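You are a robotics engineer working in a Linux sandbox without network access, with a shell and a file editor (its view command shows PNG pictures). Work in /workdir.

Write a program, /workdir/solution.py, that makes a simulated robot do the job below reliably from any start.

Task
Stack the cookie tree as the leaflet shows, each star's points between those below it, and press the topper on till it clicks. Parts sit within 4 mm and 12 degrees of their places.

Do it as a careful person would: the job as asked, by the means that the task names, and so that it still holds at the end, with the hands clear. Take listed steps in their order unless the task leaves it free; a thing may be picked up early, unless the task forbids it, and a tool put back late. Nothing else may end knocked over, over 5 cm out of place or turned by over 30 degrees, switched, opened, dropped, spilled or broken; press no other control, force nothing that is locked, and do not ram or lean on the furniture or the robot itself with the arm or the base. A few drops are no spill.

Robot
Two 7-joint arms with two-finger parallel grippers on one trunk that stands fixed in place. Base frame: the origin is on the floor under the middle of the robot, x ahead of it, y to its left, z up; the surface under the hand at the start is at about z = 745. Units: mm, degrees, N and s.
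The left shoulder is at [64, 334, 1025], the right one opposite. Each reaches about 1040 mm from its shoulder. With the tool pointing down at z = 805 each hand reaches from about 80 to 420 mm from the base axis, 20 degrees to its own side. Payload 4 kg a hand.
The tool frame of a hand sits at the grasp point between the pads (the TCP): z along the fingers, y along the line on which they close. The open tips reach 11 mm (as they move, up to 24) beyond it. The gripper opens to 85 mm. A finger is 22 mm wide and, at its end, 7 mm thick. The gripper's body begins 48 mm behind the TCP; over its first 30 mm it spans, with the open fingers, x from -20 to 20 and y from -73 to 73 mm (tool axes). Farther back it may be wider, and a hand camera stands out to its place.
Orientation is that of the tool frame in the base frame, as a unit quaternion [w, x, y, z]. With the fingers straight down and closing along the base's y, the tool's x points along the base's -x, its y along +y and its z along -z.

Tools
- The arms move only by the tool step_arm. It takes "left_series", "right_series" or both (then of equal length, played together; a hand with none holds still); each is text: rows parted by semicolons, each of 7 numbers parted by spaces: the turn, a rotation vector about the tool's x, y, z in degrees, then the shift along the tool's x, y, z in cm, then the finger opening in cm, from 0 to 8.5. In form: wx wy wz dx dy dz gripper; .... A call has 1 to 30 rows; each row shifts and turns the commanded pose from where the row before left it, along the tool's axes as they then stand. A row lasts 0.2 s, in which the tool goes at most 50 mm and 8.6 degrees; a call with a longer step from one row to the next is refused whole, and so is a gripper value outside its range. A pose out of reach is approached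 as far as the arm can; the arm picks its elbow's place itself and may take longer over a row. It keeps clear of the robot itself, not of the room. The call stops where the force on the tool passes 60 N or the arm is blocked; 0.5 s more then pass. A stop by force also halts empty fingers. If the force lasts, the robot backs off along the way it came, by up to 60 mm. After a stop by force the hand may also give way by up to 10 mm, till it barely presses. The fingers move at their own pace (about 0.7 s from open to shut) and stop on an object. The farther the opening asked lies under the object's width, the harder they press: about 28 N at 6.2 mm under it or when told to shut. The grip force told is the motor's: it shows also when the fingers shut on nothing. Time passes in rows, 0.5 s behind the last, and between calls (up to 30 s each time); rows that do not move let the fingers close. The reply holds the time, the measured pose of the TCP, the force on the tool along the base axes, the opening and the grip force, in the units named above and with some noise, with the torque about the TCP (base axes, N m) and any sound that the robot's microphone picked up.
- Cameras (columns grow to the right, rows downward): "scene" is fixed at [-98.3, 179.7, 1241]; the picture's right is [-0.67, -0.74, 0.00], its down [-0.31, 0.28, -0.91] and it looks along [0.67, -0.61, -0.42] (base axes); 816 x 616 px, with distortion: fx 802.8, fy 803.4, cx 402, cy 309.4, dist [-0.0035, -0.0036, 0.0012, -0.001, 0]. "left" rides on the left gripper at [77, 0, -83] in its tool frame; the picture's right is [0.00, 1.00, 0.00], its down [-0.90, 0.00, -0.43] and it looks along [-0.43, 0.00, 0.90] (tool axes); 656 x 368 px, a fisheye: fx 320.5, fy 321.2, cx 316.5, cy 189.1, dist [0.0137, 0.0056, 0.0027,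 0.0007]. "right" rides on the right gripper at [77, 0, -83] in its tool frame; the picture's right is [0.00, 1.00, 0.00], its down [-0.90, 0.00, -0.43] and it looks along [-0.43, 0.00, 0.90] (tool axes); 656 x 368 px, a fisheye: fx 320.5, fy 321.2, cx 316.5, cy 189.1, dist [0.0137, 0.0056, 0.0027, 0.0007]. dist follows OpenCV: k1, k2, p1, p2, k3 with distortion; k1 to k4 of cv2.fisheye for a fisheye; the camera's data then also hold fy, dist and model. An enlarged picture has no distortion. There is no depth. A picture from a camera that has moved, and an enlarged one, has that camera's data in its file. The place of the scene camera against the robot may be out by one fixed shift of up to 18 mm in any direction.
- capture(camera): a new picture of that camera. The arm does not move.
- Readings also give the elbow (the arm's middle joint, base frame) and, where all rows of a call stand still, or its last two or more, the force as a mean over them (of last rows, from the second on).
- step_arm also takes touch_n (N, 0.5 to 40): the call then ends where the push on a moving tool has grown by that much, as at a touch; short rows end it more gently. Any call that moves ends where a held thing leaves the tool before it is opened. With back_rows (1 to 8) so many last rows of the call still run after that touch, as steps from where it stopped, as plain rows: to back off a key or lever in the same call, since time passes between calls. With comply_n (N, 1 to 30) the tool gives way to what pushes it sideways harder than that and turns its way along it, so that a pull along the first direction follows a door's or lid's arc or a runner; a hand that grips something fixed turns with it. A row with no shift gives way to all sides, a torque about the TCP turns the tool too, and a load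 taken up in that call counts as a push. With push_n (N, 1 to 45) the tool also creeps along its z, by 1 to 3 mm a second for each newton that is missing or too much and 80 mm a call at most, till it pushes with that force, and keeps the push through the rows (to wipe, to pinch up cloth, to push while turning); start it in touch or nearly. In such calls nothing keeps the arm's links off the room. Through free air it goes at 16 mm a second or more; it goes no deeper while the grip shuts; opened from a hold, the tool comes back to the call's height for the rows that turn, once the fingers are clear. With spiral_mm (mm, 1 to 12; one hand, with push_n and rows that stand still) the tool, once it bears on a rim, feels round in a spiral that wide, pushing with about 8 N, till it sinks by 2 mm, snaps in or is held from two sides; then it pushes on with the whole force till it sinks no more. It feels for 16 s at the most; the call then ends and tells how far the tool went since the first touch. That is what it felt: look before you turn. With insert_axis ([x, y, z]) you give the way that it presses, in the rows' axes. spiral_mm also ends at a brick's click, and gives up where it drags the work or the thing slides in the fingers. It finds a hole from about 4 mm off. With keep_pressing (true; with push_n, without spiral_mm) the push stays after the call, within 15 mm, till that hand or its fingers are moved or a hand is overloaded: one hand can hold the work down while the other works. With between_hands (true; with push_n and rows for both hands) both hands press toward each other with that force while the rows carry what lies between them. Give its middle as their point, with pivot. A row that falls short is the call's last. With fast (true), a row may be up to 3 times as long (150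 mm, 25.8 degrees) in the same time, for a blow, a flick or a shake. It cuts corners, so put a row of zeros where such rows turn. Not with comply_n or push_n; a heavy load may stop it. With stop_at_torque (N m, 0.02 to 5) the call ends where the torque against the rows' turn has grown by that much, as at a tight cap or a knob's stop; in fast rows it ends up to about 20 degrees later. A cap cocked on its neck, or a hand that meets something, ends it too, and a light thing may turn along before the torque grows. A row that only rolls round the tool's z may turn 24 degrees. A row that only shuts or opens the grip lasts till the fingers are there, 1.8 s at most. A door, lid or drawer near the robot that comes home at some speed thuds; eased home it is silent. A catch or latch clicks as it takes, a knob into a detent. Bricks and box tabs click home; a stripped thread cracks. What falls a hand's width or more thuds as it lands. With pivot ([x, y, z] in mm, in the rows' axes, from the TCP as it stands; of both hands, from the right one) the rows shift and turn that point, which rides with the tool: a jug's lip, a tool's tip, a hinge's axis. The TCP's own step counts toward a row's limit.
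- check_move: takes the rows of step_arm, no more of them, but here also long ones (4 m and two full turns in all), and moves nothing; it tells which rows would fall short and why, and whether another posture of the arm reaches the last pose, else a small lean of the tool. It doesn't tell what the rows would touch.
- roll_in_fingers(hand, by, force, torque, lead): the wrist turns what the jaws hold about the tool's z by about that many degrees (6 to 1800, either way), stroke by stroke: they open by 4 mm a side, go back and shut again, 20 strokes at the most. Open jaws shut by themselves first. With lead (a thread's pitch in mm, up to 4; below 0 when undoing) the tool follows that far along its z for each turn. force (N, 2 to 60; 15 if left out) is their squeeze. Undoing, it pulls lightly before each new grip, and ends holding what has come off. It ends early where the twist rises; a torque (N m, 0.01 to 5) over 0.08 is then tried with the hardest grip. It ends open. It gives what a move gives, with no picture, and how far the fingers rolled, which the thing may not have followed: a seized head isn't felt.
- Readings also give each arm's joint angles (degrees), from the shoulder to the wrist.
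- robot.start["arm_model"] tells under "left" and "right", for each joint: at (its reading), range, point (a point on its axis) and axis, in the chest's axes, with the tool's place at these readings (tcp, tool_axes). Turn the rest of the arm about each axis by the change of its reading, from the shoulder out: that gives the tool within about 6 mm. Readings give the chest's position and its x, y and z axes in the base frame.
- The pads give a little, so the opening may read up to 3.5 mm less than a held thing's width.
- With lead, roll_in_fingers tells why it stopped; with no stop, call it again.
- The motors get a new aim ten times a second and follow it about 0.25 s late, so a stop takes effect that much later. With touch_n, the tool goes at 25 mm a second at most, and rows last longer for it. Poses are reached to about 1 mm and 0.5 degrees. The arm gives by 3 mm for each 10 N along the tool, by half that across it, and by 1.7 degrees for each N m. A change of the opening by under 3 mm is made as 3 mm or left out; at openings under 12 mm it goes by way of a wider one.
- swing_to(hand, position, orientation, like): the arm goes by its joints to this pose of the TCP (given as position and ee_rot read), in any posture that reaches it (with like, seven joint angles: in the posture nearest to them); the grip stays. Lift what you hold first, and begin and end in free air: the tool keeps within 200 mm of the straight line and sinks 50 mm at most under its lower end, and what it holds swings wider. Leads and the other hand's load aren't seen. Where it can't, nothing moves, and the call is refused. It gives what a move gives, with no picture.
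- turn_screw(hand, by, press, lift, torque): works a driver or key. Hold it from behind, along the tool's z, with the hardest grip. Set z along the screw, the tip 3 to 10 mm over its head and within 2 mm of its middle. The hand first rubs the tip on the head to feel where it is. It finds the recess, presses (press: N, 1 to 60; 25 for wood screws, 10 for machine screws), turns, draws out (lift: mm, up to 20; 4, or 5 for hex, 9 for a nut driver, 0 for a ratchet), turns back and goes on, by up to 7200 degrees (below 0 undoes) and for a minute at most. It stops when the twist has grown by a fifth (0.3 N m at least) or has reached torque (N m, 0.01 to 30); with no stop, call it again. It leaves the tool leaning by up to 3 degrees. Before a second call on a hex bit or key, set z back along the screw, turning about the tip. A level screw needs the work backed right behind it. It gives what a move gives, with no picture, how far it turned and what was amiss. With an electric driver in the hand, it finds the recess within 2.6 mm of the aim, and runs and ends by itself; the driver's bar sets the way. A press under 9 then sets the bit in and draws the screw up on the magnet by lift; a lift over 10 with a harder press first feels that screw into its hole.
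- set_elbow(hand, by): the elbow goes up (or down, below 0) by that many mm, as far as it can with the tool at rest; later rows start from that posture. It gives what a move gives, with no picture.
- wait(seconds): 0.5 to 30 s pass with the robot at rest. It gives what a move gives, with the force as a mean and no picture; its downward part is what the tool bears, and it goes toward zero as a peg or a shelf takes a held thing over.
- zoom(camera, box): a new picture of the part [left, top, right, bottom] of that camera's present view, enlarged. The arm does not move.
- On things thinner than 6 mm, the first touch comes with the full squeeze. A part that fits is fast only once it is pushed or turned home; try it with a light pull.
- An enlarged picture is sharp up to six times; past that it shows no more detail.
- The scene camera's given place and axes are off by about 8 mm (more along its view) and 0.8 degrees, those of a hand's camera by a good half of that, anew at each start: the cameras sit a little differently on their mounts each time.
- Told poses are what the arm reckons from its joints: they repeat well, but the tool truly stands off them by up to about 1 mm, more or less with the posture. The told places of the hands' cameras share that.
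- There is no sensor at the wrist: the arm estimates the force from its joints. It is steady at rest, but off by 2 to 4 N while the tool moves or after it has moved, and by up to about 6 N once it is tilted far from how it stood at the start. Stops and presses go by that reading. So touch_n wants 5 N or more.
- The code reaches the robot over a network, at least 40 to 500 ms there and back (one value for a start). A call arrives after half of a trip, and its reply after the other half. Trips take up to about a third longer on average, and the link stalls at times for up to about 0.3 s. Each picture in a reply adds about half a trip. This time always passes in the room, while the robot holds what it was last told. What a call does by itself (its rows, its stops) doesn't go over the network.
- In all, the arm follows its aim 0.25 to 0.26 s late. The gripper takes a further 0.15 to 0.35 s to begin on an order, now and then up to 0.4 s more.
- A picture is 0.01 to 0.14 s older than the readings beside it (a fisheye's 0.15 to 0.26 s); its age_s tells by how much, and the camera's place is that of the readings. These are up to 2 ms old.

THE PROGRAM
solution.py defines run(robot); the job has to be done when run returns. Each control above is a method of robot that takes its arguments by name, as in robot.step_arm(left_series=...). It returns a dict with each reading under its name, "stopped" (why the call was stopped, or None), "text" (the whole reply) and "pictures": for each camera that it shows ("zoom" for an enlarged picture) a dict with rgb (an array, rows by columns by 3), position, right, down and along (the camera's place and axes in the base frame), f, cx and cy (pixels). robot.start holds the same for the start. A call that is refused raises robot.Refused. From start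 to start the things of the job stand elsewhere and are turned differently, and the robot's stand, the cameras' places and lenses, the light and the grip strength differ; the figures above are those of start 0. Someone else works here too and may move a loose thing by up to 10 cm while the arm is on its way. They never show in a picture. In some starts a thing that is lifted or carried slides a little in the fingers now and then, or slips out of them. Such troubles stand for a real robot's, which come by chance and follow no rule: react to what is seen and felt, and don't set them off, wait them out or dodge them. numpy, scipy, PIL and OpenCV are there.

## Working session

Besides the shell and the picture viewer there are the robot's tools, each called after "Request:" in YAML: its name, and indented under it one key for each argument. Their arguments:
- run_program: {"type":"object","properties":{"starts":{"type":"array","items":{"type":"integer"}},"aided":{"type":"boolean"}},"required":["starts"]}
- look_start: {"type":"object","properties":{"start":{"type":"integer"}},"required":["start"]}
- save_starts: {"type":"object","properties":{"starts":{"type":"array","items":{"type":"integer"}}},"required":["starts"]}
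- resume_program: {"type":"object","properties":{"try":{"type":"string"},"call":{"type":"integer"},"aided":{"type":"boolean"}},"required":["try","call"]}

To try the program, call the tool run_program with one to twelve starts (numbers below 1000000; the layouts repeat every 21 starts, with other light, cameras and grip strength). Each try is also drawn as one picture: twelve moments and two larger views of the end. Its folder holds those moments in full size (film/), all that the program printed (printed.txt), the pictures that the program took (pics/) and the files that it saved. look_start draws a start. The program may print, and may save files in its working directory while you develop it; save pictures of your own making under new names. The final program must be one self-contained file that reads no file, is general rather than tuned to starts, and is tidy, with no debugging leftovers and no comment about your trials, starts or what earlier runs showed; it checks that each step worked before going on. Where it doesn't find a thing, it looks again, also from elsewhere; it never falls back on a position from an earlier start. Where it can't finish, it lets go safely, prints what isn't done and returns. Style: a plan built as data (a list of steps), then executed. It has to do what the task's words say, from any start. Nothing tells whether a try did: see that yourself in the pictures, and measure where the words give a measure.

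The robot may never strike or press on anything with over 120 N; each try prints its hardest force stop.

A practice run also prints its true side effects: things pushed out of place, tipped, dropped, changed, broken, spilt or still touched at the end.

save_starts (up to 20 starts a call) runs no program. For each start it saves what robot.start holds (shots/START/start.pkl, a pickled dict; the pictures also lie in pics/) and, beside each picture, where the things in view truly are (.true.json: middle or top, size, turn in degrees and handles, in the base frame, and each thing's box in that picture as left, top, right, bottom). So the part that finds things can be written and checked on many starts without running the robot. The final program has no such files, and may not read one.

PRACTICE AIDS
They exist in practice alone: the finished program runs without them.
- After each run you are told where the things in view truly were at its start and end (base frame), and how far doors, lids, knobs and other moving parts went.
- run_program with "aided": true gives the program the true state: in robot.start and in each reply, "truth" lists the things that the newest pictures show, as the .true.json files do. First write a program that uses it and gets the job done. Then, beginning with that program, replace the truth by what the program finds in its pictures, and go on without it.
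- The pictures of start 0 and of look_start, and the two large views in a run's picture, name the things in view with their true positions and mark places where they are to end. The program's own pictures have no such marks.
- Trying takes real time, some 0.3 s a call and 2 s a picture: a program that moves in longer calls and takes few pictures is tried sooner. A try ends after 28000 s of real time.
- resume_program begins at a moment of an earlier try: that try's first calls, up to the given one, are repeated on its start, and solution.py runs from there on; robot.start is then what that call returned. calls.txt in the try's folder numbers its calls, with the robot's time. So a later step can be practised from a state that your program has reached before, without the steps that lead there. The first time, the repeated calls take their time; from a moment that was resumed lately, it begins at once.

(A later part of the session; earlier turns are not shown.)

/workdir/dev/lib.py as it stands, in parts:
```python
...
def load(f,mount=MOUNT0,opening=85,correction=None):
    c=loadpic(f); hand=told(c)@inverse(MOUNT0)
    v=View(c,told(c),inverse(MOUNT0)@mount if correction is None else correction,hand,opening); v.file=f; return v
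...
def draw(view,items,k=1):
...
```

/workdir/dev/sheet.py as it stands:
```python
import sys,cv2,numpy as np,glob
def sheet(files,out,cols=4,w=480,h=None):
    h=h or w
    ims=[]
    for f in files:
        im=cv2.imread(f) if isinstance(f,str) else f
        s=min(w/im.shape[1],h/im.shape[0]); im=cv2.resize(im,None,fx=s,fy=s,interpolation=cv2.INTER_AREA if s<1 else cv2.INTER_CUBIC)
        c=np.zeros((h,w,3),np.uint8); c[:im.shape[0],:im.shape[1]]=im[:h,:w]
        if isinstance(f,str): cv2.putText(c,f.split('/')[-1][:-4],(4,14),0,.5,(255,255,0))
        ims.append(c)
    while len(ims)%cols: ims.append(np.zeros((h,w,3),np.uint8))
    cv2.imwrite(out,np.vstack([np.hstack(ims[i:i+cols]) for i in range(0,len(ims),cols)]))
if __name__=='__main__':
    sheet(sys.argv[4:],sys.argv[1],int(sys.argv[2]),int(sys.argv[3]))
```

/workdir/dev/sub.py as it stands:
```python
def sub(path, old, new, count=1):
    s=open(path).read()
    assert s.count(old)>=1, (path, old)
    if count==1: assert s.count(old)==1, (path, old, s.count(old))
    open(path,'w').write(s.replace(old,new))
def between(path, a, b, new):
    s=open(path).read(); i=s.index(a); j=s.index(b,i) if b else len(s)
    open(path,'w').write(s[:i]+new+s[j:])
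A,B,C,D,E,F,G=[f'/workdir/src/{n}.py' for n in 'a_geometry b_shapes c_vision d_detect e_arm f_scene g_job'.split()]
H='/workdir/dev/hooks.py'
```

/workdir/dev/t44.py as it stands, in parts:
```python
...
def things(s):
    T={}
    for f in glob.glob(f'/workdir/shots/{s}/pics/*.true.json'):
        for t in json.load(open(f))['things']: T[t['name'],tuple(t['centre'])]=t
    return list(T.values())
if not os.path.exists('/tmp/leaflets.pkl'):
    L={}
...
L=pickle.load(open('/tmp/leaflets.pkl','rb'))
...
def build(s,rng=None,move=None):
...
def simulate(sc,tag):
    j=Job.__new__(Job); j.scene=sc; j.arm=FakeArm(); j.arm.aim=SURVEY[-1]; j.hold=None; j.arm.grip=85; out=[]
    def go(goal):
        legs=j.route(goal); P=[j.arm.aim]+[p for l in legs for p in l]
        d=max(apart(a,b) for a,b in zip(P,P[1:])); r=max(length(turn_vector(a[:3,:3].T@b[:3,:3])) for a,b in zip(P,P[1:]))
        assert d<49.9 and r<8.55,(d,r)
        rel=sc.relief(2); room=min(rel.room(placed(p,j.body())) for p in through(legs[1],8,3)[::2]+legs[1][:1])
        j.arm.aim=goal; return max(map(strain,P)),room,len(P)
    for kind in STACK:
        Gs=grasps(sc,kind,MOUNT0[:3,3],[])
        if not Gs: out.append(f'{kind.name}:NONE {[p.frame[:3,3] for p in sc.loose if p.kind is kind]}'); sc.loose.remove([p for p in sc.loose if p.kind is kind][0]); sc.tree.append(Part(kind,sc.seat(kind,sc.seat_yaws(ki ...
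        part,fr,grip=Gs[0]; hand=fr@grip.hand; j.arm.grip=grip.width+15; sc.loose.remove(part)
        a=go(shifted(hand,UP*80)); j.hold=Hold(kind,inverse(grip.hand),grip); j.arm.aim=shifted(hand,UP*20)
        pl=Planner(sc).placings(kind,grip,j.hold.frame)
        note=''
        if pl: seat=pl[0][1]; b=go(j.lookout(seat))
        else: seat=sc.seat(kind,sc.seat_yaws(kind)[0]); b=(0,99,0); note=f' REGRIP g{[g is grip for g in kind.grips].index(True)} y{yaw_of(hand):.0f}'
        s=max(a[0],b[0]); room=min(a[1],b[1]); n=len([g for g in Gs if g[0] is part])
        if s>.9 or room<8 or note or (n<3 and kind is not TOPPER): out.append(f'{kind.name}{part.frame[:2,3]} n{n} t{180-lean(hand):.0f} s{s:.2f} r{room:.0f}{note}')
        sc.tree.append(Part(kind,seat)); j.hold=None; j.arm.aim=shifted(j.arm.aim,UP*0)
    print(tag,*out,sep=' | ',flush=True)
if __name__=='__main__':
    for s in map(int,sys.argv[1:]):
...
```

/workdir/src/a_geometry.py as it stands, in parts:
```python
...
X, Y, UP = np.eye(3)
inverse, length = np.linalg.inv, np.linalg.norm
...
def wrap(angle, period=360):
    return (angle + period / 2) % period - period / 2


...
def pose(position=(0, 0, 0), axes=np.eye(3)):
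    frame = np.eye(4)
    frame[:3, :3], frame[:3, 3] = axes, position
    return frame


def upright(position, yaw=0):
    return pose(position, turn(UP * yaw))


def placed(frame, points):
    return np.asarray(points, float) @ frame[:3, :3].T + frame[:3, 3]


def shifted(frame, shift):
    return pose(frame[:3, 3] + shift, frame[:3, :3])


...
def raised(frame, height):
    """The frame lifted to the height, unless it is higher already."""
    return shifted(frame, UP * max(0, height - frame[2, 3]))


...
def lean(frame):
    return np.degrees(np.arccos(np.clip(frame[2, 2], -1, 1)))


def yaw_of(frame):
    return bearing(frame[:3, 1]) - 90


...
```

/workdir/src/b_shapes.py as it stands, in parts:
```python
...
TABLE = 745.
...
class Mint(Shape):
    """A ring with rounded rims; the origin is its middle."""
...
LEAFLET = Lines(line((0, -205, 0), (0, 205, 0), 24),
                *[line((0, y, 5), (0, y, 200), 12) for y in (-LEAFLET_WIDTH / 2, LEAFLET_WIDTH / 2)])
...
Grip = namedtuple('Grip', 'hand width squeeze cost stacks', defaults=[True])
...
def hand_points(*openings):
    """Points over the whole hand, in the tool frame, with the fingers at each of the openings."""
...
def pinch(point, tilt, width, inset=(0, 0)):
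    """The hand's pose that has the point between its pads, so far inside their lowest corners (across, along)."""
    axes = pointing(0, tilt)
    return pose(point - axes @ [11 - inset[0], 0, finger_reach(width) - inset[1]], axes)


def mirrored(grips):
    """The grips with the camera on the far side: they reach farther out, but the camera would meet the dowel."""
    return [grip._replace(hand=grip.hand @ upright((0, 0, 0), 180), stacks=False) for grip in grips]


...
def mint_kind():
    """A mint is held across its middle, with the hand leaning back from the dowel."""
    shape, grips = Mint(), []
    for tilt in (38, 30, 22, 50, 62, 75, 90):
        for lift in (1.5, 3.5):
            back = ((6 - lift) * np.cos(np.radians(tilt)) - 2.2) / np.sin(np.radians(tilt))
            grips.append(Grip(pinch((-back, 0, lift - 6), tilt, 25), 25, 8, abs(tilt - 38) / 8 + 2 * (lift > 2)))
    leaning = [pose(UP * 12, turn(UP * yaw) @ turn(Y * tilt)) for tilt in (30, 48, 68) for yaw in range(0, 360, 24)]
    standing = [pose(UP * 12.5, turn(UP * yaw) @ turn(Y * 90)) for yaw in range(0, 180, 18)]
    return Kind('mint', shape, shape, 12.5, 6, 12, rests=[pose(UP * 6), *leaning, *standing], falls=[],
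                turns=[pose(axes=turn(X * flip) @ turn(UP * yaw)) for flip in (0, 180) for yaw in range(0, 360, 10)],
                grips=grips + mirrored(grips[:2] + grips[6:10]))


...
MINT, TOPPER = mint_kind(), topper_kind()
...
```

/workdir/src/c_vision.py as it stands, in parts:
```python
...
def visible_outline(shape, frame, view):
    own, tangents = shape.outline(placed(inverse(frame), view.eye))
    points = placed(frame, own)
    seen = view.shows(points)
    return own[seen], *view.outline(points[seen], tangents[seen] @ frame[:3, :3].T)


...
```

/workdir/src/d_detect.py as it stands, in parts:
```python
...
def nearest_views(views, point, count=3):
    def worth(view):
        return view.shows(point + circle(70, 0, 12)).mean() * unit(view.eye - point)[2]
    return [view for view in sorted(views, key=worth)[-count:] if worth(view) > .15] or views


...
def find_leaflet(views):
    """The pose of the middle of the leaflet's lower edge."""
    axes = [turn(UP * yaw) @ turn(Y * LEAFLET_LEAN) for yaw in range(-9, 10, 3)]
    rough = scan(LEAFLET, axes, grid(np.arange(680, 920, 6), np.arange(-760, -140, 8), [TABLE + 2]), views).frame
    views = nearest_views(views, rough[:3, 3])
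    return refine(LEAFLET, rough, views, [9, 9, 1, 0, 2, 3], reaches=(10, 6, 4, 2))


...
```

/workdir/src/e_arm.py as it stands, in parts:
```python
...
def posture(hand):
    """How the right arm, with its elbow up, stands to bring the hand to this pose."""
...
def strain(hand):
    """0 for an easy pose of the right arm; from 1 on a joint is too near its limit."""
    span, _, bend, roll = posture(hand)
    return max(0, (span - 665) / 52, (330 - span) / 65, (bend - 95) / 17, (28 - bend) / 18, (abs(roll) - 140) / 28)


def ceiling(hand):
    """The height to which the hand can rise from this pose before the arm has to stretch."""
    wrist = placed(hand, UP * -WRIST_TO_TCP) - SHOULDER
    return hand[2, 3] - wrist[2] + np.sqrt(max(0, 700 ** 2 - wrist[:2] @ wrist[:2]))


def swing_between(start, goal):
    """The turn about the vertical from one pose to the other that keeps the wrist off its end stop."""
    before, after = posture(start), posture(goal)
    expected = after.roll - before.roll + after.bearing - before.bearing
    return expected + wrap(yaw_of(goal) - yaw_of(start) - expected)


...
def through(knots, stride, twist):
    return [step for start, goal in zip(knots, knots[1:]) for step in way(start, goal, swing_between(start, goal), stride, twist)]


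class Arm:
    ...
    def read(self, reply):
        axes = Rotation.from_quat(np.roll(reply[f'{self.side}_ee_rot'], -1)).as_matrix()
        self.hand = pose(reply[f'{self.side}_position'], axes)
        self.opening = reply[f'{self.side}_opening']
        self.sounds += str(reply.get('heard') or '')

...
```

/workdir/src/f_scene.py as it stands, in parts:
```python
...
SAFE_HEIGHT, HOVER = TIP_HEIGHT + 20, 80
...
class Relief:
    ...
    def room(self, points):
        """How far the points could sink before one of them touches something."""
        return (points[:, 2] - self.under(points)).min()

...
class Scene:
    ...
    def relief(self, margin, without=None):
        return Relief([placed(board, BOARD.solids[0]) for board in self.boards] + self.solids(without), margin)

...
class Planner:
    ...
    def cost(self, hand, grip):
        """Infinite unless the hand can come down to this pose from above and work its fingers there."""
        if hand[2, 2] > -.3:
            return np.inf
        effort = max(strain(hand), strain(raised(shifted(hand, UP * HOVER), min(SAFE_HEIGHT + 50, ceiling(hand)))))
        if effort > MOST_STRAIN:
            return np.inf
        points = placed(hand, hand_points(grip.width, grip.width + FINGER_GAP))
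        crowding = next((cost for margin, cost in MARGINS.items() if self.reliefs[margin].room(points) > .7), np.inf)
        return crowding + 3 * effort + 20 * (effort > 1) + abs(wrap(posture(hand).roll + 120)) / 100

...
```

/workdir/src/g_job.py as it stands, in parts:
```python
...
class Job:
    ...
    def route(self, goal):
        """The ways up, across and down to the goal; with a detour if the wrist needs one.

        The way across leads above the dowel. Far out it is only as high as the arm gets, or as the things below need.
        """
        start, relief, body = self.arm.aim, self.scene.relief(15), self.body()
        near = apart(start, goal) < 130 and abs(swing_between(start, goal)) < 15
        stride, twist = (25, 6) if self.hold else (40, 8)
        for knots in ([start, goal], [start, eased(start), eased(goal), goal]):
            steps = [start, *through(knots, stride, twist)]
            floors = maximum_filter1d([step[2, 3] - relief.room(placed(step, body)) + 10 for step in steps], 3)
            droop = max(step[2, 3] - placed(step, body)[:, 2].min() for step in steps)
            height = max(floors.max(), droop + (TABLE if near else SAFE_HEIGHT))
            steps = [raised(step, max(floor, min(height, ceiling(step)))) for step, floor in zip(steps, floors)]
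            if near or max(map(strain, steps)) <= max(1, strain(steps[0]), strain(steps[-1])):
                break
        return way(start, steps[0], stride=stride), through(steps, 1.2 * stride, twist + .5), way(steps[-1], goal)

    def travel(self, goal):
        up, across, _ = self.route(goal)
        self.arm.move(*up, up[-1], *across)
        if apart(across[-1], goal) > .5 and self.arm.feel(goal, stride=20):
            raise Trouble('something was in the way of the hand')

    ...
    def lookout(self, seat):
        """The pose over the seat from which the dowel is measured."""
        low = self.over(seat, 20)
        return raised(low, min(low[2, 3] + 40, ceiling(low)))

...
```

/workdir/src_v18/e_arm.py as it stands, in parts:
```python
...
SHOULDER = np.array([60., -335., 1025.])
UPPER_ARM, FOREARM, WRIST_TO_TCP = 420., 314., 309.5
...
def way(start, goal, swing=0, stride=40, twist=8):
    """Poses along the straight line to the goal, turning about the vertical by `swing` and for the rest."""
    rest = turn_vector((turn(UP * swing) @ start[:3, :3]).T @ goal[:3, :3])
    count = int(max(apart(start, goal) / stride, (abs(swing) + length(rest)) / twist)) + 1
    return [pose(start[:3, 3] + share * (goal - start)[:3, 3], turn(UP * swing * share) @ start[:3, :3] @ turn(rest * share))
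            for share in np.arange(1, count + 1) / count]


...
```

```bash
cd /workdir; ls runs | tr '\n' ' '; ls runs/*start19/pics | head -30; python3 - <<'E'
import json,glob
for s in (19,10):
  for f in glob.glob(f'/workdir/shots/{s}/pics/*.true.json')[:3]:
    print(f,[(t['name'][:6],t['centre'],t['tilt']) for t in json.load(open(f))['things'] if 'mint' in t['name']])
E
```

```text
003_start0 004_start0 005_start0 006_start0 007_start0 008_start1 008_start14 008_start17 008_start5 008_start9 009_start0 009_start3 009_start6 010_start0 010_start21 011_start12 011_start15 011_start18 011_start19 011_start2 011_start26 011_start3 011_start35 011_start38 011_start7 012_start2 013_start2 014_start0 014_start9 015_start0 016_start42 016_start51 017_start51 018_start56 018_start59 019_start42 019_start59 020_start0 020_start6 021_start0 022_start77 023_start43 023_start47 023_start52 023_start80 000_left.json
000_left.png
000_right.json
000_right.png
000_scene.json
000_scene.png
006_right.json
006_right.png
007_zoom.json
007_zoom.png
009_right.json
009_right.png
010_zoom.json
010_zoom.png
011_zoom.json
011_zoom.png
013_right.json
013_right.png
016_right.json
016_right.png
017_zoom.json
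017_zoom.png
019_right.json
019_right.png
020_zoom.json
020_zoom.png
022_right.json
022_right.png
024_zoom.json
024_zoom.png
/workdir/shots/19/pics/000_scene.true.json [('ring m', [415.0, -577.0, 751.0], 0), ('ring m', [471.0, -326.0, 757.0], 44), ('ring m', [612.0, 4.0, 751.0], 0), ('ring m', [738.0, -808.0, 761.0], 0), ('ring m', [445.0, -523.0, 751.0], 0), ('ring m', [835.0, -710.0, 751.0], 0)]
/workdir/shots/19/pics/000_right.true.json [('ring m', [415.0, -577.0, 751.0], 0), ('ring m', [471.0, -326.0, 757.0], 44), ('ring m', [612.0, 4.0, 751.0], 0), ('ring m', [738.0, -808.0, 761.0], 0), ('ring m', [445.0, -523.0, 751.0], 0), ('ring m', [835.0, -710.0, 751.0], 0)]
/workdir/shots/19/pics/000_left.true.json [('ring m', [415.0, -577.0, 751.0], 0), ('ring m', [471.0, -326.0, 757.0], 44), ('ring m', [612.0, 4.0, 751.0], 0), ('ring m', [738.0, -808.0, 761.0], 0), ('ring m', [445.0, -523.0, 751.0], 0), ('ring m', [835.0, -710.0, 751.0], 0)]
/workdir/shots/10/pics/000_scene.true.json [('ring m', [860.0, -125.0, 751.0], 0), ('ring m', [405.0, -352.0, 751.0], 0), ('ring m', [682.0, -387.0, 751.0], 0), ('ring m', [373.0, -693.0, 751.0], 0), ('ring m', [855.0, -654.0, 751.0], 0), ('ring m', [519.0, -883.0, 751.0], 0)]
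/workdir/shots/10/pics/000_right.true.json [('ring m', [860.0, -125.0, 751.0], 0), ('ring m', [405.0, -352.0, 751.0], 0), ('ring m', [682.0, -387.0, 751.0], 0), ('ring m', [373.0, -693.0, 751.0], 0), ('ring m', [855.0, -654.0, 751.0], 0), ('ring m', [519.0, -883.0, 751.0], 0)]
/workdir/shots/10/pics/000_left.true.json [('ring m', [860.0, -125.0, 751.0], 0), ('ring m', [405.0, -352.0, 751.0], 0), ('ring m', [682.0, -387.0, 751.0], 0), ('ring m', [373.0, -693.0, 751.0], 0), ('ring m', [855.0, -654.0, 751.0], 0), ('ring m', [519.0, -883.0, 751.0], 0)]
```

Request:
look_start:
  start: 19

```text
time_s: 0.0
left_position: [373.0, -47.8, 1019.2]
left_ee_rot: [0.0, 0.0, 1.0, 0.0]
left_wrist_force: [0.0, 0.0, 0.0]
left_moment: [0.0, 0.0, 0.0]
left_opening: 85.1
left_grip_force: 0.1
left_joint angles: [53.4, 26.0, 5.2, 77.6, -2.3, 76.5, 131.8]
left_elbow: [175.0, 185.1, 1403.2]
right_position: [425.3, -581.8, 1070.6]
right_ee_rot: [0.0, 0.0, 1.0, 0.0]
right_wrist_force: [0.0, 0.0, 0.0]
right_moment: [0.0, 0.0, 0.0]
right_opening: 85.1
right_grip_force: 0.1
right_joint angles: [-18.4, 18.7, 23.7, 80.4, -7.5, 82.4, -138.1]
right_elbow: [188.9, -378.8, 1422.0]
chest position: [0.0, -0.2, 1024.9]
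chest axes: [[1.0, 0.0, 0.0], [0.0, 1.0, 0.0], [0.0, 0.0, 1.0]]
pictures: runs/024_start19/pics/000_scene.png, runs/024_start19/pics/000_right.png, runs/024_start19/pics/000_left.png
```

```bash
cd /workdir; cat > dev/t46.py <<'E'
exec(open('/workdir/dev/lib.py').read())
fs=[f for f in sorted(glob.glob('runs/011_start19/pics/*_right.png')) if '/000_' not in f]
print(fs)
views=[load(f) for f in fs[:6]]
fit=find_leaflet(views); print(fit.support,fit.frame[:3,3],yaw_of(fit.frame),lean(fit.frame))
ims=[draw(v,[(LEAFLET,fit.frame),(MINT.shape,pose((835,-710,751)),(0,0,255))],1.4) for v in nearest_views(views,np.array([835,-710,751.]),2)]
sc=cv2.imread('runs/024_start19/pics/000_scene.png'); sc=cv2.resize(sc,(ims[0].shape[1],int(616*ims[0].shape[1]/816)))
cv2.imwrite('/tmp/a.png',np.vstack([sc,*ims]))
E
python3 dev/t46.py
```

```text
['runs/011_start19/pics/006_right.png', 'runs/011_start19/pics/009_right.png', 'runs/011_start19/pics/013_right.png', 'runs/011_start19/pics/016_right.png', 'runs/011_start19/pics/019_right.png', 'runs/011_start19/pics/022_right.png']
0.6234156923032046 [ 782.53 -446.95  746.95] -0.4113870536044715 29.274092928899208
```

View /tmp/a.png

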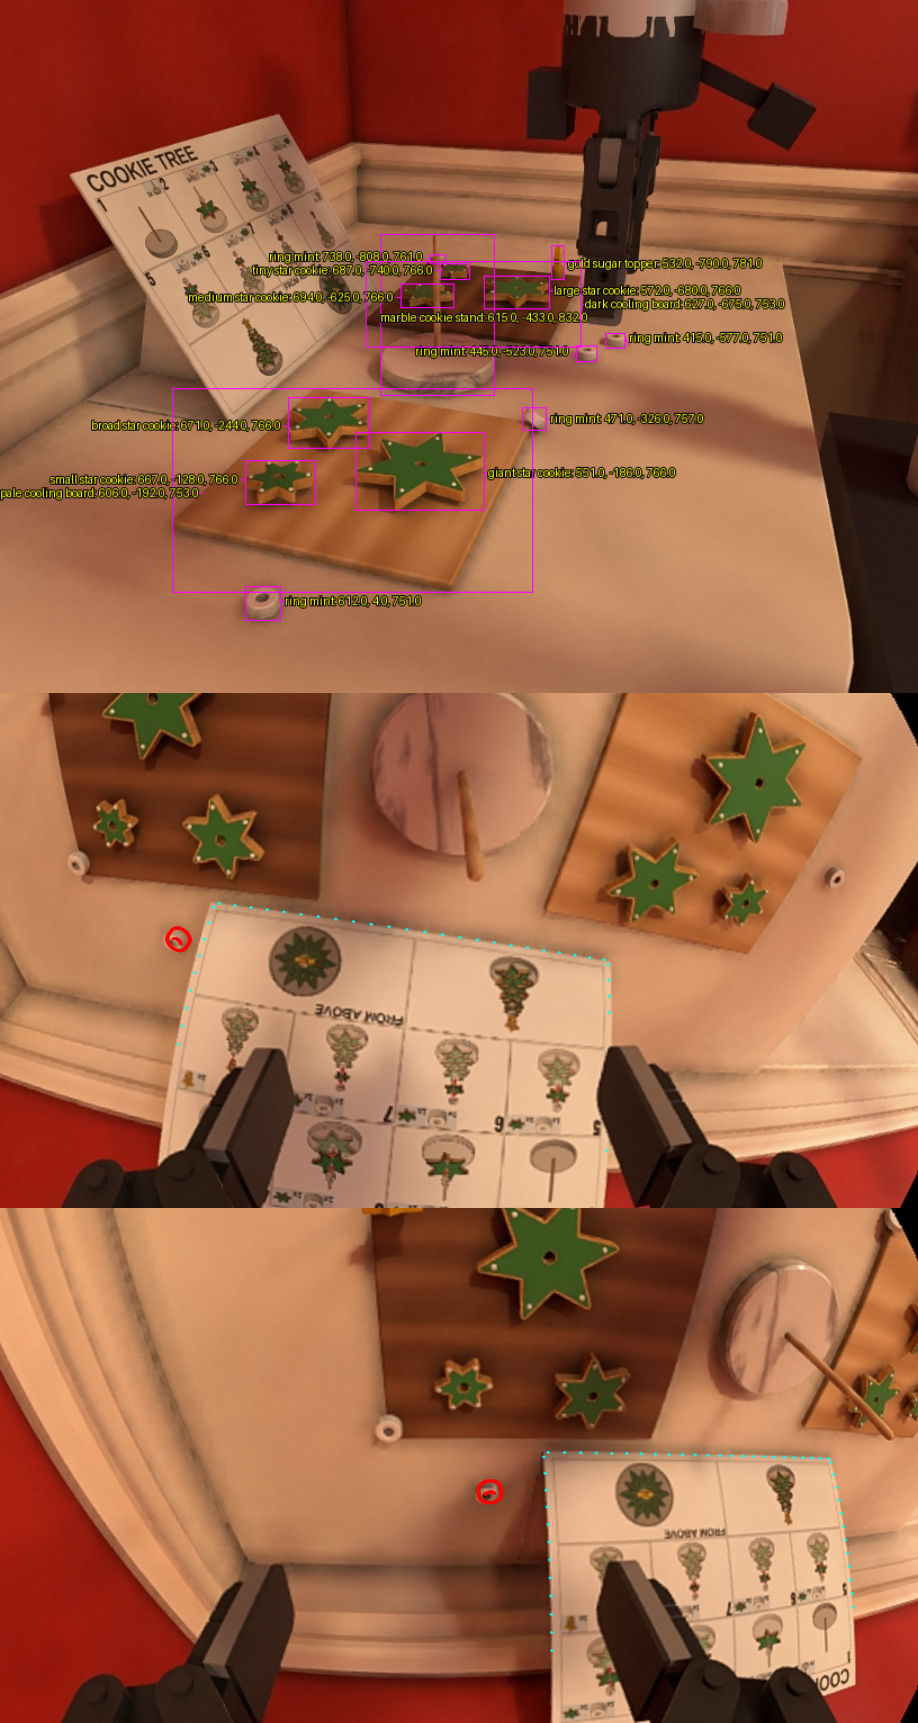

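```bash
cd /workdir; cat > dev/t45.py <<'E'
src=open('/workdir/dev/t44.py').read(); exec(src[:src.index("if __name__")])
L[19]=upright((782.5,-447,747),-.4); L[10]=upright((783.3,-399.4,747),.5); pickle.dump(L,open('/tmp/leaflets.pkl','wb'))
for s in range(21): print(s,[t['centre'][:2] for t in things(s) if 'mint' in t['name'] and t['centre'][0]>750], L[s][:2,3].round())
for s,pos in ((19,(835,-710)),(10,(855,-654))):
    sc=build(s); part=min(sc.loose,key=lambda p:length(p.frame[:2,3]-pos)); sc.loose=[part]
    Rs={m:sc.relief(m,part) for m in (1,2,4,7,10,14,20)}
    for mir in (0,1):
      for tilt in (30,38,44,50,56,62,68):
        lift=1.5
        back = ((6 - lift) * np.cos(np.radians(tilt)) - 2.2) / np.sin(np.radians(tilt))
        g=pinch((-back, 0, lift - 6), tilt, 25)@upright((0,0,0),180*mir)
        row=[]
        for yaw in range(-10,41,5):
            hand=upright(part.frame[:3,3],yaw)@g
            e=max(strain(hand), strain(shifted(hand, UP * HOVER)))
            m=max([m for m,r in Rs.items() if r.room(placed(hand,hand_points(25,40)))>.7],default=0)
            row.append(f'{yaw}:{e:.2f}/{m:<2}' if m and e<1.3 else ' '*10)
        print(s,mir,tilt,*row)
E
python3 dev/t45.py
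```

```text
0 [[798.0, -780.0]] [ 768. -456.]
1 [] [ 760. -408.]
2 [[794.0, -22.0]] [ 793. -355.]
3 [] [ 814. -427.]
4 [[792.0, -751.0]] [ 812. -495.]
5 [[754.0, -861.0]] [ 812. -487.]
6 [] [ 786. -426.]
7 [[768.0, -126.0]] [ 797. -523.]
8 [[762.0, -251.0]] [ 781. -516.]
9 [] [ 778. -484.]
10 [[860.0, -125.0], [855.0, -654.0]] [ 783. -399.]
11 [[812.0, -731.0]] [ 775. -409.]
12 [] [ 808. -469.]
13 [[862.0, -164.0]] [ 792. -446.]
14 [] [ 772. -552.]
15 [] [ 825. -420.]
16 [] [ 791. -482.]
17 [[768.0, -142.0], [794.0, -737.0]] [ 782. -417.]
18 [[776.0, -416.0]] [ 836. -437.]
19 [[835.0, -710.0]] [ 782. -447.]
20 [[778.0, -723.0]] [ 791. -476.]
19 0 30                                                                                                                         
19 0 38                       0:0.51/1  5:0.70/4  10:0.92/7  15:1.17/7                                                        
19 0 44            -5:0.20/1  0:0.05/7  5:0.28/7  10:0.54/7  15:0.82/7  20:1.14/10                                            
19 0 50                                                                                                                         
19 0 56                                                                                                                         
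19 0 62                                                                                                                         
19 0 68                                                                                                                         
19 1 30                                                                                                                         
19 1 38                       0:0.51/1  5:0.70/4  10:0.92/7  15:1.17/7                                                        
19 1 44            -5:0.20/1  0:0.05/7  5:0.28/7  10:0.54/7  15:0.82/7  20:1.14/10                                            
19 1 50            -5:0.33/4  0:0.02/7  5:0.00/7  10:0.24/7  15:0.56/10 20:0.91/10 25:1.28/10                                 
19 1 56 -10:0.48/1  -5:0.20/4  0:0.00/7  5:0.00/7  10:0.02/10 15:0.38/10 20:0.77/10 25:1.17/10                                 
19 1 62            -5:0.09/4  0:0.00/7  5:0.00/7  10:0.00/10 15:0.27/10 20:0.68/10 25:1.12/14                                 
19 1 68                                                                                                                         
10 0 30                                                                                                                         
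10 0 38                                                                   20:1.14/1                                             
10 0 44                                                        15:0.51/1  20:0.81/2  25:1.12/2                                  
10 0 50                                                                                                                         
10 0 56                                                                                                                         
10 0 62                                                                                                                         
10 0 68                                                                                                                         
10 1 30                                                                                                                         
10 1 38                                                                   20:1.14/1                                             
10 1 44                                                        15:0.51/1  20:0.81/2  25:1.12/2                                  
10 1 50                                             10:0.00/1  15:0.22/2  20:0.55/2  25:0.91/4  30:1.28/4                       
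10 1 56                                  5:0.00/1  10:0.00/2  15:0.01/2  20:0.38/2  25:0.77/4  30:1.18/4                       
10 1 62                                  5:0.00/1  10:0.00/2  15:0.00/2  20:0.27/4  25:0.69/4  30:1.14/7                       
10 1 68                                                                                                                         
```

```bash
cd /workdir; python3 - <<'E'
exec(open('/workdir/dev/sub.py').read())
between(B,"    shape, grips = Mint(), []","    leaning =",'''    def grips(*tilts):
        return [Grip(pinch(((2.2 - (6 - lift) * np.cos(np.radians(tilt))) / np.sin(np.radians(tilt)), 0, lift - 6), tilt, 25),
                     25, 8, abs(tilt - 38) / 8 + 2 * (lift > 2)) for tilt in tilts for lift in (1.5, 3.5)]

    shape = Mint()
''')
sub(B,"for yaw in range(0, 360, 10)],\n                grips=grips + mirrored(grips[:2] + grips[6:10]))","for yaw in range(0, 360, 5)],\n                grips=grips(22, 30, 38, 44, 50, 62, 75, 90) + mirrored(grips(38, 50, 62)))")
E
cat > dev/t47.py <<'E'
exec(open('/workdir/dev/lib.py').read())
L=pickle.load(open('/tmp/leaflets.pkl','rb')); done={}
for d in sorted(glob.glob('runs/0[012]*_start*'))[::-1]:
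    s=int(d.split('start')[1])%21
    fs=[f for f in sorted(glob.glob(d+'/pics/*_right.png')) if '/000_' not in f]
    if s in done or len(fs)<6 or d<'runs/008' or '021_' in d: continue
    fit=find_leaflet([load(f) for f in fs[:6]]); print(d,s,round(fit.support,2),fit.frame[:3,3],round(yaw_of(fit.frame),1),'was',L[s][:2,3])
    if fit.support>.4: done[s]=fit.frame
for s in range(21):
    if s in done: L[s]=done[s]
    else: x,y=L[s][:2,3]; L[s]=upright((783,180+(y-180)*881/(x+98),747),0)
pickle.dump(L,open('dev/leaflets.pkl','wb')); print(sorted(set(range(21))-set(done)))
E
python3 dev/t47.py; sed -i "s#/tmp/leaflets.pkl#/workdir/dev/leaflets.pkl#g" dev/t44.py; time (python3 dev/t44.py 0 1 2 3 4 5 6 7 8 9 10 > /tmp/o1 &  python3 dev/t44.py 11 12 13 14 15 16 17 18 19 20 >/tmp/o2; wait); cat /tmp/o1 /tmp/o2
```

```text
runs/023_start80 17 0.82 [ 789.2  -424.15  747.32] 1.3 was [ 781.63 -416.71]
runs/023_start52 10 0.55 [ 783.93 -401.69  747.11] 0.8 was [ 783.3 -399.4]
runs/023_start47 5 0.43 [ 774.86 -455.51  747.22] 0.8 was [ 812.31 -486.77]
runs/023_start43 1 0.48 [ 775.65 -418.77  747.25] 0.5 was [ 759.6  -408.37]
runs/022_start77 14 0.59 [ 789.22 -565.7   747.3 ] 0.9 was [ 771.85 -552.19]
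runs/020_start6 6 0.58 [ 773.35 -436.22  747.32] -0.3 was [ 785.78 -425.83]
runs/020_start0 0 0.86 [ 782.18 -457.34  747.41] 2.4 was [ 768.18 -456.36]
runs/016_start51 9 0.6 [ 777.59 -495.14  746.37] 0.4 was [ 777.85 -483.98]
runs/011_start7 7 0.54 [ 791.5  -519.82  747.29] 0.9 was [ 797.01 -523.01]
runs/011_start3 3 0.71 [ 788.55 -426.01  747.38] 0.2 was [ 813.67 -427.14]
runs/011_start2 2 0.64 [ 782.35 -375.3   747.15] -1.3 was [ 793.11 -355.14]
runs/011_start19 19 0.62 [ 782.53 -446.95  746.95] -0.4 was [ 782.5 -447. ]
runs/011_start18 18 0.53 [ 844.54 -438.49  747.21] -0.1 was [ 835.82 -437.22]
runs/011_start15 15 0.56 [ 786.62 -399.76  746.92] -0.0 was [ 825.23 -420.31]
runs/011_start12 12 0.55 [ 787.25 -447.94  746.93] -0.1 was [ 808.39 -468.68]
[4, 8, 11, 13, 16, 20]
0 missing[]
1 missing[] | mint[ 663. -336.] n282 t4 s0.91 r32
2 missing[]
3 missing[]
4 missing[] | topper[ 522. -874.] n7 t0 s1.24 r41
5 missing[]
6 missing[]
7 missing[] | topper[ 455. -918.] n7 t0 s1.13 r42
8 missing[] | topper[ 532. -890.] n5 t32 s0.44 r85 REGRIP g8 y-270
9 missing[]
10 missing[] | mint[ 855. -654.] n7 t62 s0.61 r55 REGRIP g20 y-155
11 missing[]
12 missing[]
13 missing[]
14 missing[] | mint[733. -74.] n11 t21 s0.69 r51 REGRIP g12 y89
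15 missing[]
16 missing[] | topper[ 554. -833.] n7 t0 s1.08 r39
17 missing[] | mint[598.   1.] n31 t28 s1.00 r45
18 missing[] | broad star[ 744. -245.] n18 t20 s0.92 r21 | topper[ 583. -835.] n5 t32 s0.10 r84 REGRIP g8 y-268
19 missing[] | mint[ 471. -326.] n159 t20 s1.39 r39
20 missing[]
real	3m6.172s
user	5m32.633s
sys	0m1.884s
```

```bash
cd /workdir; cat > dev/t48.py <<'E'
src=open('/workdir/dev/t44.py').read(); src=src.replace("        j.arm.aim=goal; return","        if max(map(strain,P))>1.25:\n            for p in P: print(p[:3,3].round(),round(yaw_of(p)),round(180-lean(p)),np.round(posture(p)),round(strain(p),2))\n        j.arm.aim=goal; return"); exec(src[:src.index("if __name__")])
simulate(build(19),'19')
E
python3 dev/t48.py
```

```text
[ 467. -335.  797.] -68 20 [ 321.   -9.   12. -158.] 0.89
[ 467. -335.  819.] -68 20 [ 326.   -9.   13. -178.] 1.37
[ 467. -335.  841.] -68 20 [332.  -9.  16. 166.] 0.94
[ 467. -335.  863.] -68 20 [339.  -9.  19. 156.] 0.56
[ 467. -335.  884.] -68 20 [348.  -9.  23. 148.] 0.3
[ 467. -335.  906.] -68 20 [358.  -9.  27. 143.] 0.11
[ 467. -335.  928.] -68 20 [369.  -9.  32. 139.] 0
[ 467. -335.  950.] -68 20 [381.  -9.  36. 136.] 0
[ 467. -335.  972.] -68 20 [394.  -9.  40. 134.] 0
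[ 467. -335.  972.] -63 20 [401. -10.  42. 141.] 0.05
[ 467. -335.  972.] -57 20 [408. -11.  45. 148.] 0.3
[ 467. -335.  972.] -52 19 [416. -12.  47. 155.] 0.52
[ 467. -335.  972.] -46 19 [424. -13.  50. 161.] 0.74
[ 467. -335.  972.] -40 19 [432. -13.  52. 166.] 0.93
[ 467. -335.  972.] -35 18 [440. -13.  55. 171.] 1.12
[ 467. -335.  972.] -29 18 [449. -14.  57. 176.] 1.3
[ 467. -335.  972.] -35 18 [440. -13.  55. 170.] 1.07
[ 467. -335.  972.] -42 18 [432. -13.  52. 163.] 0.83
[ 467. -335.  972.] -48 18 [424. -12.  49. 156.] 0.57
[ 467. -335.  972.] -55 18 [416. -11.  47. 148.] 0.3
[ 467. -335.  972.] -61 18 [410.  -9.  45. 140.] 0
[ 467. -335.  972.] -68 18 [404.  -8.  42. 131.] 0
[ 467. -335.  972.] -74 18 [400.  -6.  41. 121.] 0
[ 467. -335.  972.] -81 18 [396.  -5.  39. 111.] 0
[ 467. -335.  972.] -87 18 [394.  -3.  38. 100.] 0
[ 467. -335.  972.] -93 18 [393.  -1.  38.  88.] 0
[ 467. -335.  972.] -100 18 [393.   1.  38.  77.] 0
[ 467. -335.  972.] -106 18 [395.   3.  39.  66.] 0
[ 467. -335.  972.] -113 18 [398.   5.  40.  55.] 0
[ 467. -335.  972.] -119 18 [402.   7.  41.  45.] 0
[ 467. -335.  972.] -126 18 [407.   8.  43.  35.] 0
[ 467. -335.  972.] -132 18 [413.  10.  46.  27.] 0
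[ 467. -335.  972.] -139 18 [419.  11.  48.  19.] 0
[ 467. -335.  972.] -145 18 [427.  12.  50.  11.] 0
[ 467. -335.  972.] -151 18 [435.  13.  53.   4.] 0
[ 467. -335.  972.] -158 18 [444.  13.  56.  -3.] 0
[ 467. -335.  972.] -164 18 [452.  13.  58.  -9.] 0
[ 467. -335.  972.] -171 18 [462.  14.  61. -15.] 0
[ 467. -335.  972.] -177 18 [471.  14.  63. -20.] 0
[ 467. -335.  972.] -184 18 [480.  13.  66. -26.] 0
[ 467. -335.  972.] -190 18 [489.  13.  68. -31.] 0
[ 467. -335.  972.] -197 18 [498.  12.  70. -36.] 0
[ 467. -335.  972.] -203 18 [506.  12.  72. -41.] 0
[ 467. -335.  972.] -209 18 [514.  11.  74. -46.] 0
[ 467. -335.  972.] -216 18 [522.  10.  76. -51.] 0
[ 467. -335.  972.] -222 18 [529.   9.  78. -55.] 0
[ 467. -335.  972.] -229 18 [535.   8.  80. -60.] 0
[ 467. -335.  972.] -235 18 [541.   7.  81. -65.] 0
[ 467. -335.  972.] -242 18 [545.   6.  82. -70.] 0
[ 467. -335.  972.] -248 18 [549.   5.  83. -75.] 0
[ 467. -335.  972.] -255 18 [553.   4.  84. -79.] 0
[ 467. -335.  972.] -261 18 [555.   3.  85. -84.] 0
[ 467. -335.  972.] -267 18 [557.   1.  85. -89.] 0
[ 467. -335.  972.] 86 18 [557.   0.  85. -94.] 0
[ 467. -335.  972.] 80 18 [557.  -1.  85. -99.] 0
[ 467. -335.  972.] 73 18 [ 556.   -2.   85. -104.] 0
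[ 467. -335.  972.] 67 18 [ 554.   -3.   84. -108.] 0
[ 467. -335.  972.] 60 18 [ 551.   -5.   84. -113.] 0
[ 467. -335.  972.] 54 18 [ 547.   -6.   83. -118.] 0
[ 467. -335.  972.] 47 18 [ 543.   -7.   82. -123.] 0
[ 467. -335.  972.] 41 18 [ 538.   -8.   80. -128.] 0
[ 467. -335.  972.] 35 18 [ 532.   -9.   79. -133.] 0
[ 467. -335.  972.] 28 18 [ 525.  -10.   77. -137.] 0
[ 467. -335.  972.] 22 18 [ 518.  -11.   75. -142.] 0.08
[ 467. -335.  972.] 15 18 [ 510.  -11.   73. -147.] 0.25
[ 467. -335.  972.] 9 18 [ 502.  -12.   71. -152.] 0.43
[ 467. -335.  972.] 2 18 [ 493.  -13.   69. -157.] 0.61
[ 467. -335.  972.] -4 18 [ 484.  -13.   67. -162.] 0.8
[ 467. -335.  972.] -11 18 [ 475.  -13.   64. -168.] 0.99
[ 467. -335.  972.] -17 18 [ 466.  -14.   62. -173.] 1.18
[ 467. -335.  972.] -23 18 [ 457.  -14.   59. -179.] 1.39
[ 467. -335.  972.] -18 18 [ 465.  -13.   62. -174.] 1.22
[ 467. -335.  972.] -12 17 [ 473.  -13.   64. -170.] 1.06
[ 467. -335.  972.] -7 17 [ 481.  -13.   65. -165.] 0.91
[ 467. -335.  972.] -1 17 [ 488.  -12.   67. -161.] 0.75
[ 467. -335.  972.] 5 16 [ 495.  -11.   69. -157.] 0.6
[ 467. -335.  972.] 10 16 [ 501.  -11.   71. -153.] 0.45
[ 467. -335.  972.] 16 16 [ 507.  -10.   72. -148.] 0.3
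[ 467. -335.  972.] 22 15 [ 513.   -9.   73. -144.] 0.15
[ 467. -335.  972.] 27 15 [ 517.   -9.   74. -140.] 0
[ 467. -335.  972.] 33 15 [ 521.   -8.   75. -136.] 0
[ 467. -335.  972.] 39 14 [ 525.   -7.   76. -131.] 0
[ 467. -335.  972.] 44 14 [ 528.   -6.   77. -127.] 0
[ 467. -335.  972.] 50 14 [ 530.   -5.   78. -123.] 0
[ 467. -335.  972.] 55 13 [ 532.   -4.   78. -118.] 0
[ 467. -335.  972.] 61 13 [ 533.   -3.   78. -114.] 0
[ 467. -335.  972.] 67 13 [ 534.   -3.   78. -110.] 0
[ 467. -335.  972.] 72 12 [ 534.   -2.   78. -105.] 0
[ 467. -335.  972.] 78 12 [ 533.   -1.   78. -101.] 0
[ 467. -335.  972.] 84 12 [532.  -0.  78. -96.] 0
[ 467. -335.  972.] 89 11 [531.   1.  77. -92.] 0
[ 467. -335.  972.] -265 11 [529.   1.  77. -87.] 0
[ 467. -335.  972.] -260 11 [527.   2.  76. -82.] 0
[ 467. -335.  972.] -254 11 [524.   3.  75. -78.] 0
[ 467. -335.  972.] -248 10 [521.   3.  75. -73.] 0
[ 467. -335.  972.] -243 10 [518.   4.  74. -68.] 0
[ 467. -335.  972.] -237 10 [514.   4.  73. -63.] 0
[ 467. -335.  972.] -231 9 [511.   4.  72. -58.] 0
[ 467. -335.  972.] -226 9 [507.   5.  71. -53.] 0
[ 467. -335.  972.] -220 9 [503.   5.  70. -48.] 0
[ 467. -335.  972.] -215 8 [499.   5.  69. -43.] 0
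[ 467. -335.  972.] -209 8 [496.   5.  67. -37.] 0
[ 467. -335.  972.] -203 8 [492.   5.  66. -32.] 0
[ 467. -335.  972.] -198 7 [488.   5.  65. -26.] 0
[ 467. -335.  972.] -192 7 [485.   5.  64. -21.] 0
[ 467. -335.  972.] -186 7 [482.   5.  63. -15.] 0
[ 467. -335.  972.] -181 6 [479.   5.  63.  -9.] 0
[ 467. -335.  972.] -175 6 [476.   5.  62.  -3.] 0
[ 467. -335.  972.] -170 6 [474.   4.  61.   3.] 0
[ 467. -335.  972.] -164 5 [472.   4.  60.   9.] 0
[ 467. -335.  972.] -158 5 [470.   4.  60.  16.] 0
[ 467. -335.  972.] -153 5 [469.   3.  60.  22.] 0
[ 467. -335.  972.] -147 4 [468.   3.  59.  28.] 0
[ 467. -335.  972.] -142 4 [468.   2.  59.  34.] 0
[ 467. -335.  972.] -136 4 [468.   2.  59.  41.] 0
[ 467. -335.  972.] -130 4 [468.   2.  59.  47.] 0
[ 467. -335.  972.] -125 3 [468.   1.  59.  53.] 0
[ 467. -335.  972.] -119 3 [469.   1.  59.  59.] 0
[ 467. -335.  972.] -113 3 [470.   1.  60.  66.] 0
[ 467. -335.  972.] -108 2 [471.   0.  60.  72.] 0
[ 467. -335.  972.] -102 2 [472.   0.  60.  78.] 0
[ 467. -335.  972.] -97 2 [474.  -0.  61.  83.] 0
[ 467. -335.  972.] -91 1 [475.  -0.  61.  89.] 0
[ 467. -335.  972.] -85 1 [477.  -0.  62.  95.] 0
[ 467. -335.  972.] -80 1 [478.  -0.  62. 101.] 0
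[ 467. -335.  972.] -74 0 [480.  -0.  62. 106.] 0
[ 467. -335.  972.] -68 0 [481.  -0.  63. 112.] 0
[ 468. -337.  972.] -74 0 [482.  -0.  63. 106.] 0
[ 470. -339.  972.] -80 0 [483.  -1.  63. 100.] 0
[ 471. -341.  972.] -86 0 [485.  -1.  63.  95.] 0
[ 473. -343.  972.] -92 0 [486.  -1.  63.  89.] 0
[ 474. -345.  972.] -98 0 [487.  -1.  63.  83.] 0
[ 476. -347.  972.] -104 0 [489.  -2.  63.  78.] 0
[ 477. -349.  972.] -110 0 [490.  -2.  63.  72.] 0
[ 479. -351.  972.] -116 0 [491.  -2.  63.  66.] 0
[ 480. -353.  972.] -122 0 [493.  -2.  64.  60.] 0
[ 482. -355.  972.] -128 0 [494.  -3.  64.  55.] 0
[ 483. -357.  972.] -134 0 [495.  -3.  64.  49.] 0
[ 485. -359.  972.] -140 0 [497.  -3.  64.  43.] 0
[ 486. -361.  972.] -146 0 [498.  -4.  64.  38.] 0
[ 488. -363.  972.] -152 0 [499.  -4.  64.  32.] 0
[ 489. -365.  972.] -158 0 [501.  -4.  64.  26.] 0
[ 490. -367.  972.] -164 0 [502.  -4.  64.  21.] 0
[ 492. -369.  972.] -170 0 [504.  -5.  64.  15.] 0
[ 493. -371.  972.] -176 0 [505.  -5.  64.   9.] 0
[ 495. -373.  972.] -182 0 [506.  -5.  65.   3.] 0
[ 496. -375.  972.] -188 0 [508.  -5.  65.  -2.] 0
[ 498. -377.  972.] -193 0 [509.  -5.  65.  -8.] 0
[ 499. -379.  972.] -199 0 [511.  -6.  65. -14.] 0
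[ 501. -381.  972.] -205 0 [512.  -6.  65. -19.] 0
[ 502. -383.  972.] -211 0 [514.  -6.  65. -25.] 0
[ 504. -385.  972.] -217 0 [515.  -6.  65. -31.] 0
[ 505. -387.  972.] -223 0 [516.  -7.  65. -37.] 0
[ 507. -389.  972.] -229 0 [518.  -7.  66. -42.] 0
[ 508. -391.  972.] -235 0 [519.  -7.  66. -48.] 0
[ 510. -393.  972.] -241 0 [521.  -7.  66. -54.] 0
[ 511. -395.  972.] -247 0 [522.  -8.  66. -59.] 0
[ 513. -397.  972.] -253 0 [524.  -8.  66. -65.] 0
[ 514. -399.  972.] -259 0 [525.  -8.  66. -71.] 0
[ 516. -401.  972.] -265 0 [527.  -8.  66. -77.] 0
[ 517. -403.  972.] 89 0 [529.  -8.  66. -82.] 0
[ 519. -405.  972.] 83 0 [530.  -9.  67. -88.] 0
[ 520. -407.  972.] 77 0 [532.  -9.  67. -94.] 0
[ 522. -409.  973.] 71 0 [ 533.   -9.   67. -100.] 0
[ 523. -411.  977.] 65 0 [ 537.   -9.   68. -105.] 0
[ 525. -413.  982.] 59 0 [ 541.  -10.   69. -111.] 0
[ 526. -415.  987.] 53 0 [ 545.  -10.   70. -117.] 0
[ 527. -417.  992.] 47 0 [ 549.  -10.   71. -123.] 0
[ 529. -419.  996.] 41 0 [ 553.  -10.   72. -128.] 0
[ 530. -421. 1001.] 36 0 [ 557.  -10.   72. -134.] 0
[ 532. -423. 1006.] 30 0 [ 561.  -11.   73. -140.] 0
[ 543. -425. 1006.] 30 5 [ 551.  -13.   68. -136.] 0
[ 554. -427. 1006.] 30 11 [ 540.  -15.   63. -132.] 0
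[ 565. -429. 1006.] 30 16 [ 529.  -18.   59. -127.] 0
[ 575. -431. 1006.] 30 22 [ 518.  -20.   54. -120.] 0
[ 586. -433. 1006.] 30 27 [ 507.  -23.   51. -113.] 0
[ 597. -435. 1006.] 30 33 [ 495.  -25.   48. -104.] 0
[ 608. -437. 1006.] 30 38 [485. -27.  46. -94.] 0
[ 608. -437. 1006.] 30 38 [485. -27.  46. -94.] 0
19 | mint[ 471. -326.] n159 t20 s1.39 r39
```

```bash
cd /workdir; python3 - <<'E'
exec(open('/workdir/dev/sub.py').read())
between(E,"def ceiling(hand):","def swing_between",'''def lifted(hand, height):
    """The hand raised to the height, or as far toward it as the arm gets without stretching."""
    wrist = placed(hand, UP * -WRIST_TO_TCP) - SHOULDER
    return raised(hand, min(height, hand[2, 3] - wrist[2] + np.sqrt(max(0, 700 ** 2 - wrist[:2] @ wrist[:2]))))


''')
between(F,"        effort = max(strain(hand)","        points = placed",'''        top = lifted(shifted(hand, UP * HOVER), SAFE_HEIGHT + 50)
        effort, roll = max(strain(hand), strain(top)), posture(hand).roll
        if effort > MOST_STRAIN or abs(posture(top).roll - roll) > 75:
            return np.inf
''')
sub(F,"abs(wrap(posture(hand).roll + 120))","abs(wrap(roll + 120))")
between(G,"            steps = [start, *through(knots","    def travel(",'''            steps = through([lifted(knot, TABLE if near else SAFE_HEIGHT + 20) for knot in knots], stride, twist)
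            floors = maximum_filter1d([step[2, 3] - relief.room(placed(step, body)) + 10 for step in steps], 3)
            droop = max(step[2, 3] - placed(step, body)[:, 2].min() for step in steps)
            height = max(floors.max(), droop + (TABLE if near else SAFE_HEIGHT))
            steps = [raised(lifted(step, height), floor) for step, floor in zip(steps, floors)]
            if near or max(map(strain, steps)) <= max(1, strain(steps[0]), strain(steps[-1])):
                break
        across = [step for leg in zip(steps, steps[1:]) for step in way(*leg, stride=1.2 * stride, twist=twist + .5)]
        return way(start, steps[0], stride=stride), across, way(steps[-1], goal)

''')
sub(G,"return raised(low, min(low[2, 3] + 40, ceiling(low)))","return lifted(low, low[2, 3] + 40)")
sub(E,'''    return [step for start, goal in zip(knots, knots[1:]) for step in way(start, goal, swing_between(start, goal), stride, twist)]''','''    return knots[:1] + [step for leg in zip(knots, knots[1:]) for step in way(*leg, swing_between(*leg), stride, twist)]''')
s=open('dev/t44.py').read()
s=s.replace("if s>.9 or room<8","if max(a[2],b[2])>70: note+=f' rows{a[2]},{b[2]}'\n        if s>.9 or room<8").replace("through(legs[1],8,3)[::2]+legs[1][:1]","[q for l in zip(legs[0][-1:]+legs[1],legs[1]) for q in way(*l,stride=15,twist=5)]")
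open('dev/t44.py','w').write(s)
E
time (python3 dev/t44.py 0 1 2 3 4 5 6 7 8 9 10 > /tmp/o1 &  python3 dev/t44.py 11 12 13 14 15 16 17 18 19 20 >/tmp/o2; wait); cat /tmp/o1 /tmp/o2
```

```text
0 missing[]
1 missing[]
2 missing[]
3 missing[]
4 missing[] | topper[ 522. -874.] n7 t0 s1.24 r36
5 missing[]
6 missing[]
7 missing[] | topper[ 455. -918.] n7 t0 s1.13 r36
8 missing[] | tiny star[ 687. -840.] n10 t20 s0.83 r56 rows52,71 | topper[ 532. -890.] n5 t32 s0.57 r79 REGRIP g8 y-270
9 missing[]
10 missing[] | mint[ 860. -125.] n65 t50 s0.17 r51 rows52,85 | mint[ 855. -654.] n7 t62 s0.61 r64 REGRIP g20 y-155
11 missing[]
12 missing[]
13 missing[] | mint[ 862. -164.] n66 t44 s0.22 r57 rows48,78
14 missing[] | mint[733. -74.] n11 t21 s0.69 r52 REGRIP g12 y89
15 missing[]
16 missing[] | topper[ 554. -833.] n7 t0 s1.08 r30
17 missing[] | mint[598.   1.] n31 t28 s1.00 r33
18 missing[] | tiny star[ 736. -780.] n10 t20 s0.70 r54 rows53,72 | topper[ 583. -835.] n5 t32 s0.20 r70 REGRIP g8 y-268
19 missing[] | broad star[ 671. -244.] n17 t20 s0.99 r54
20 missing[]
real	3m2.644s
user	5m27.370s
sys	0m1.997s
```

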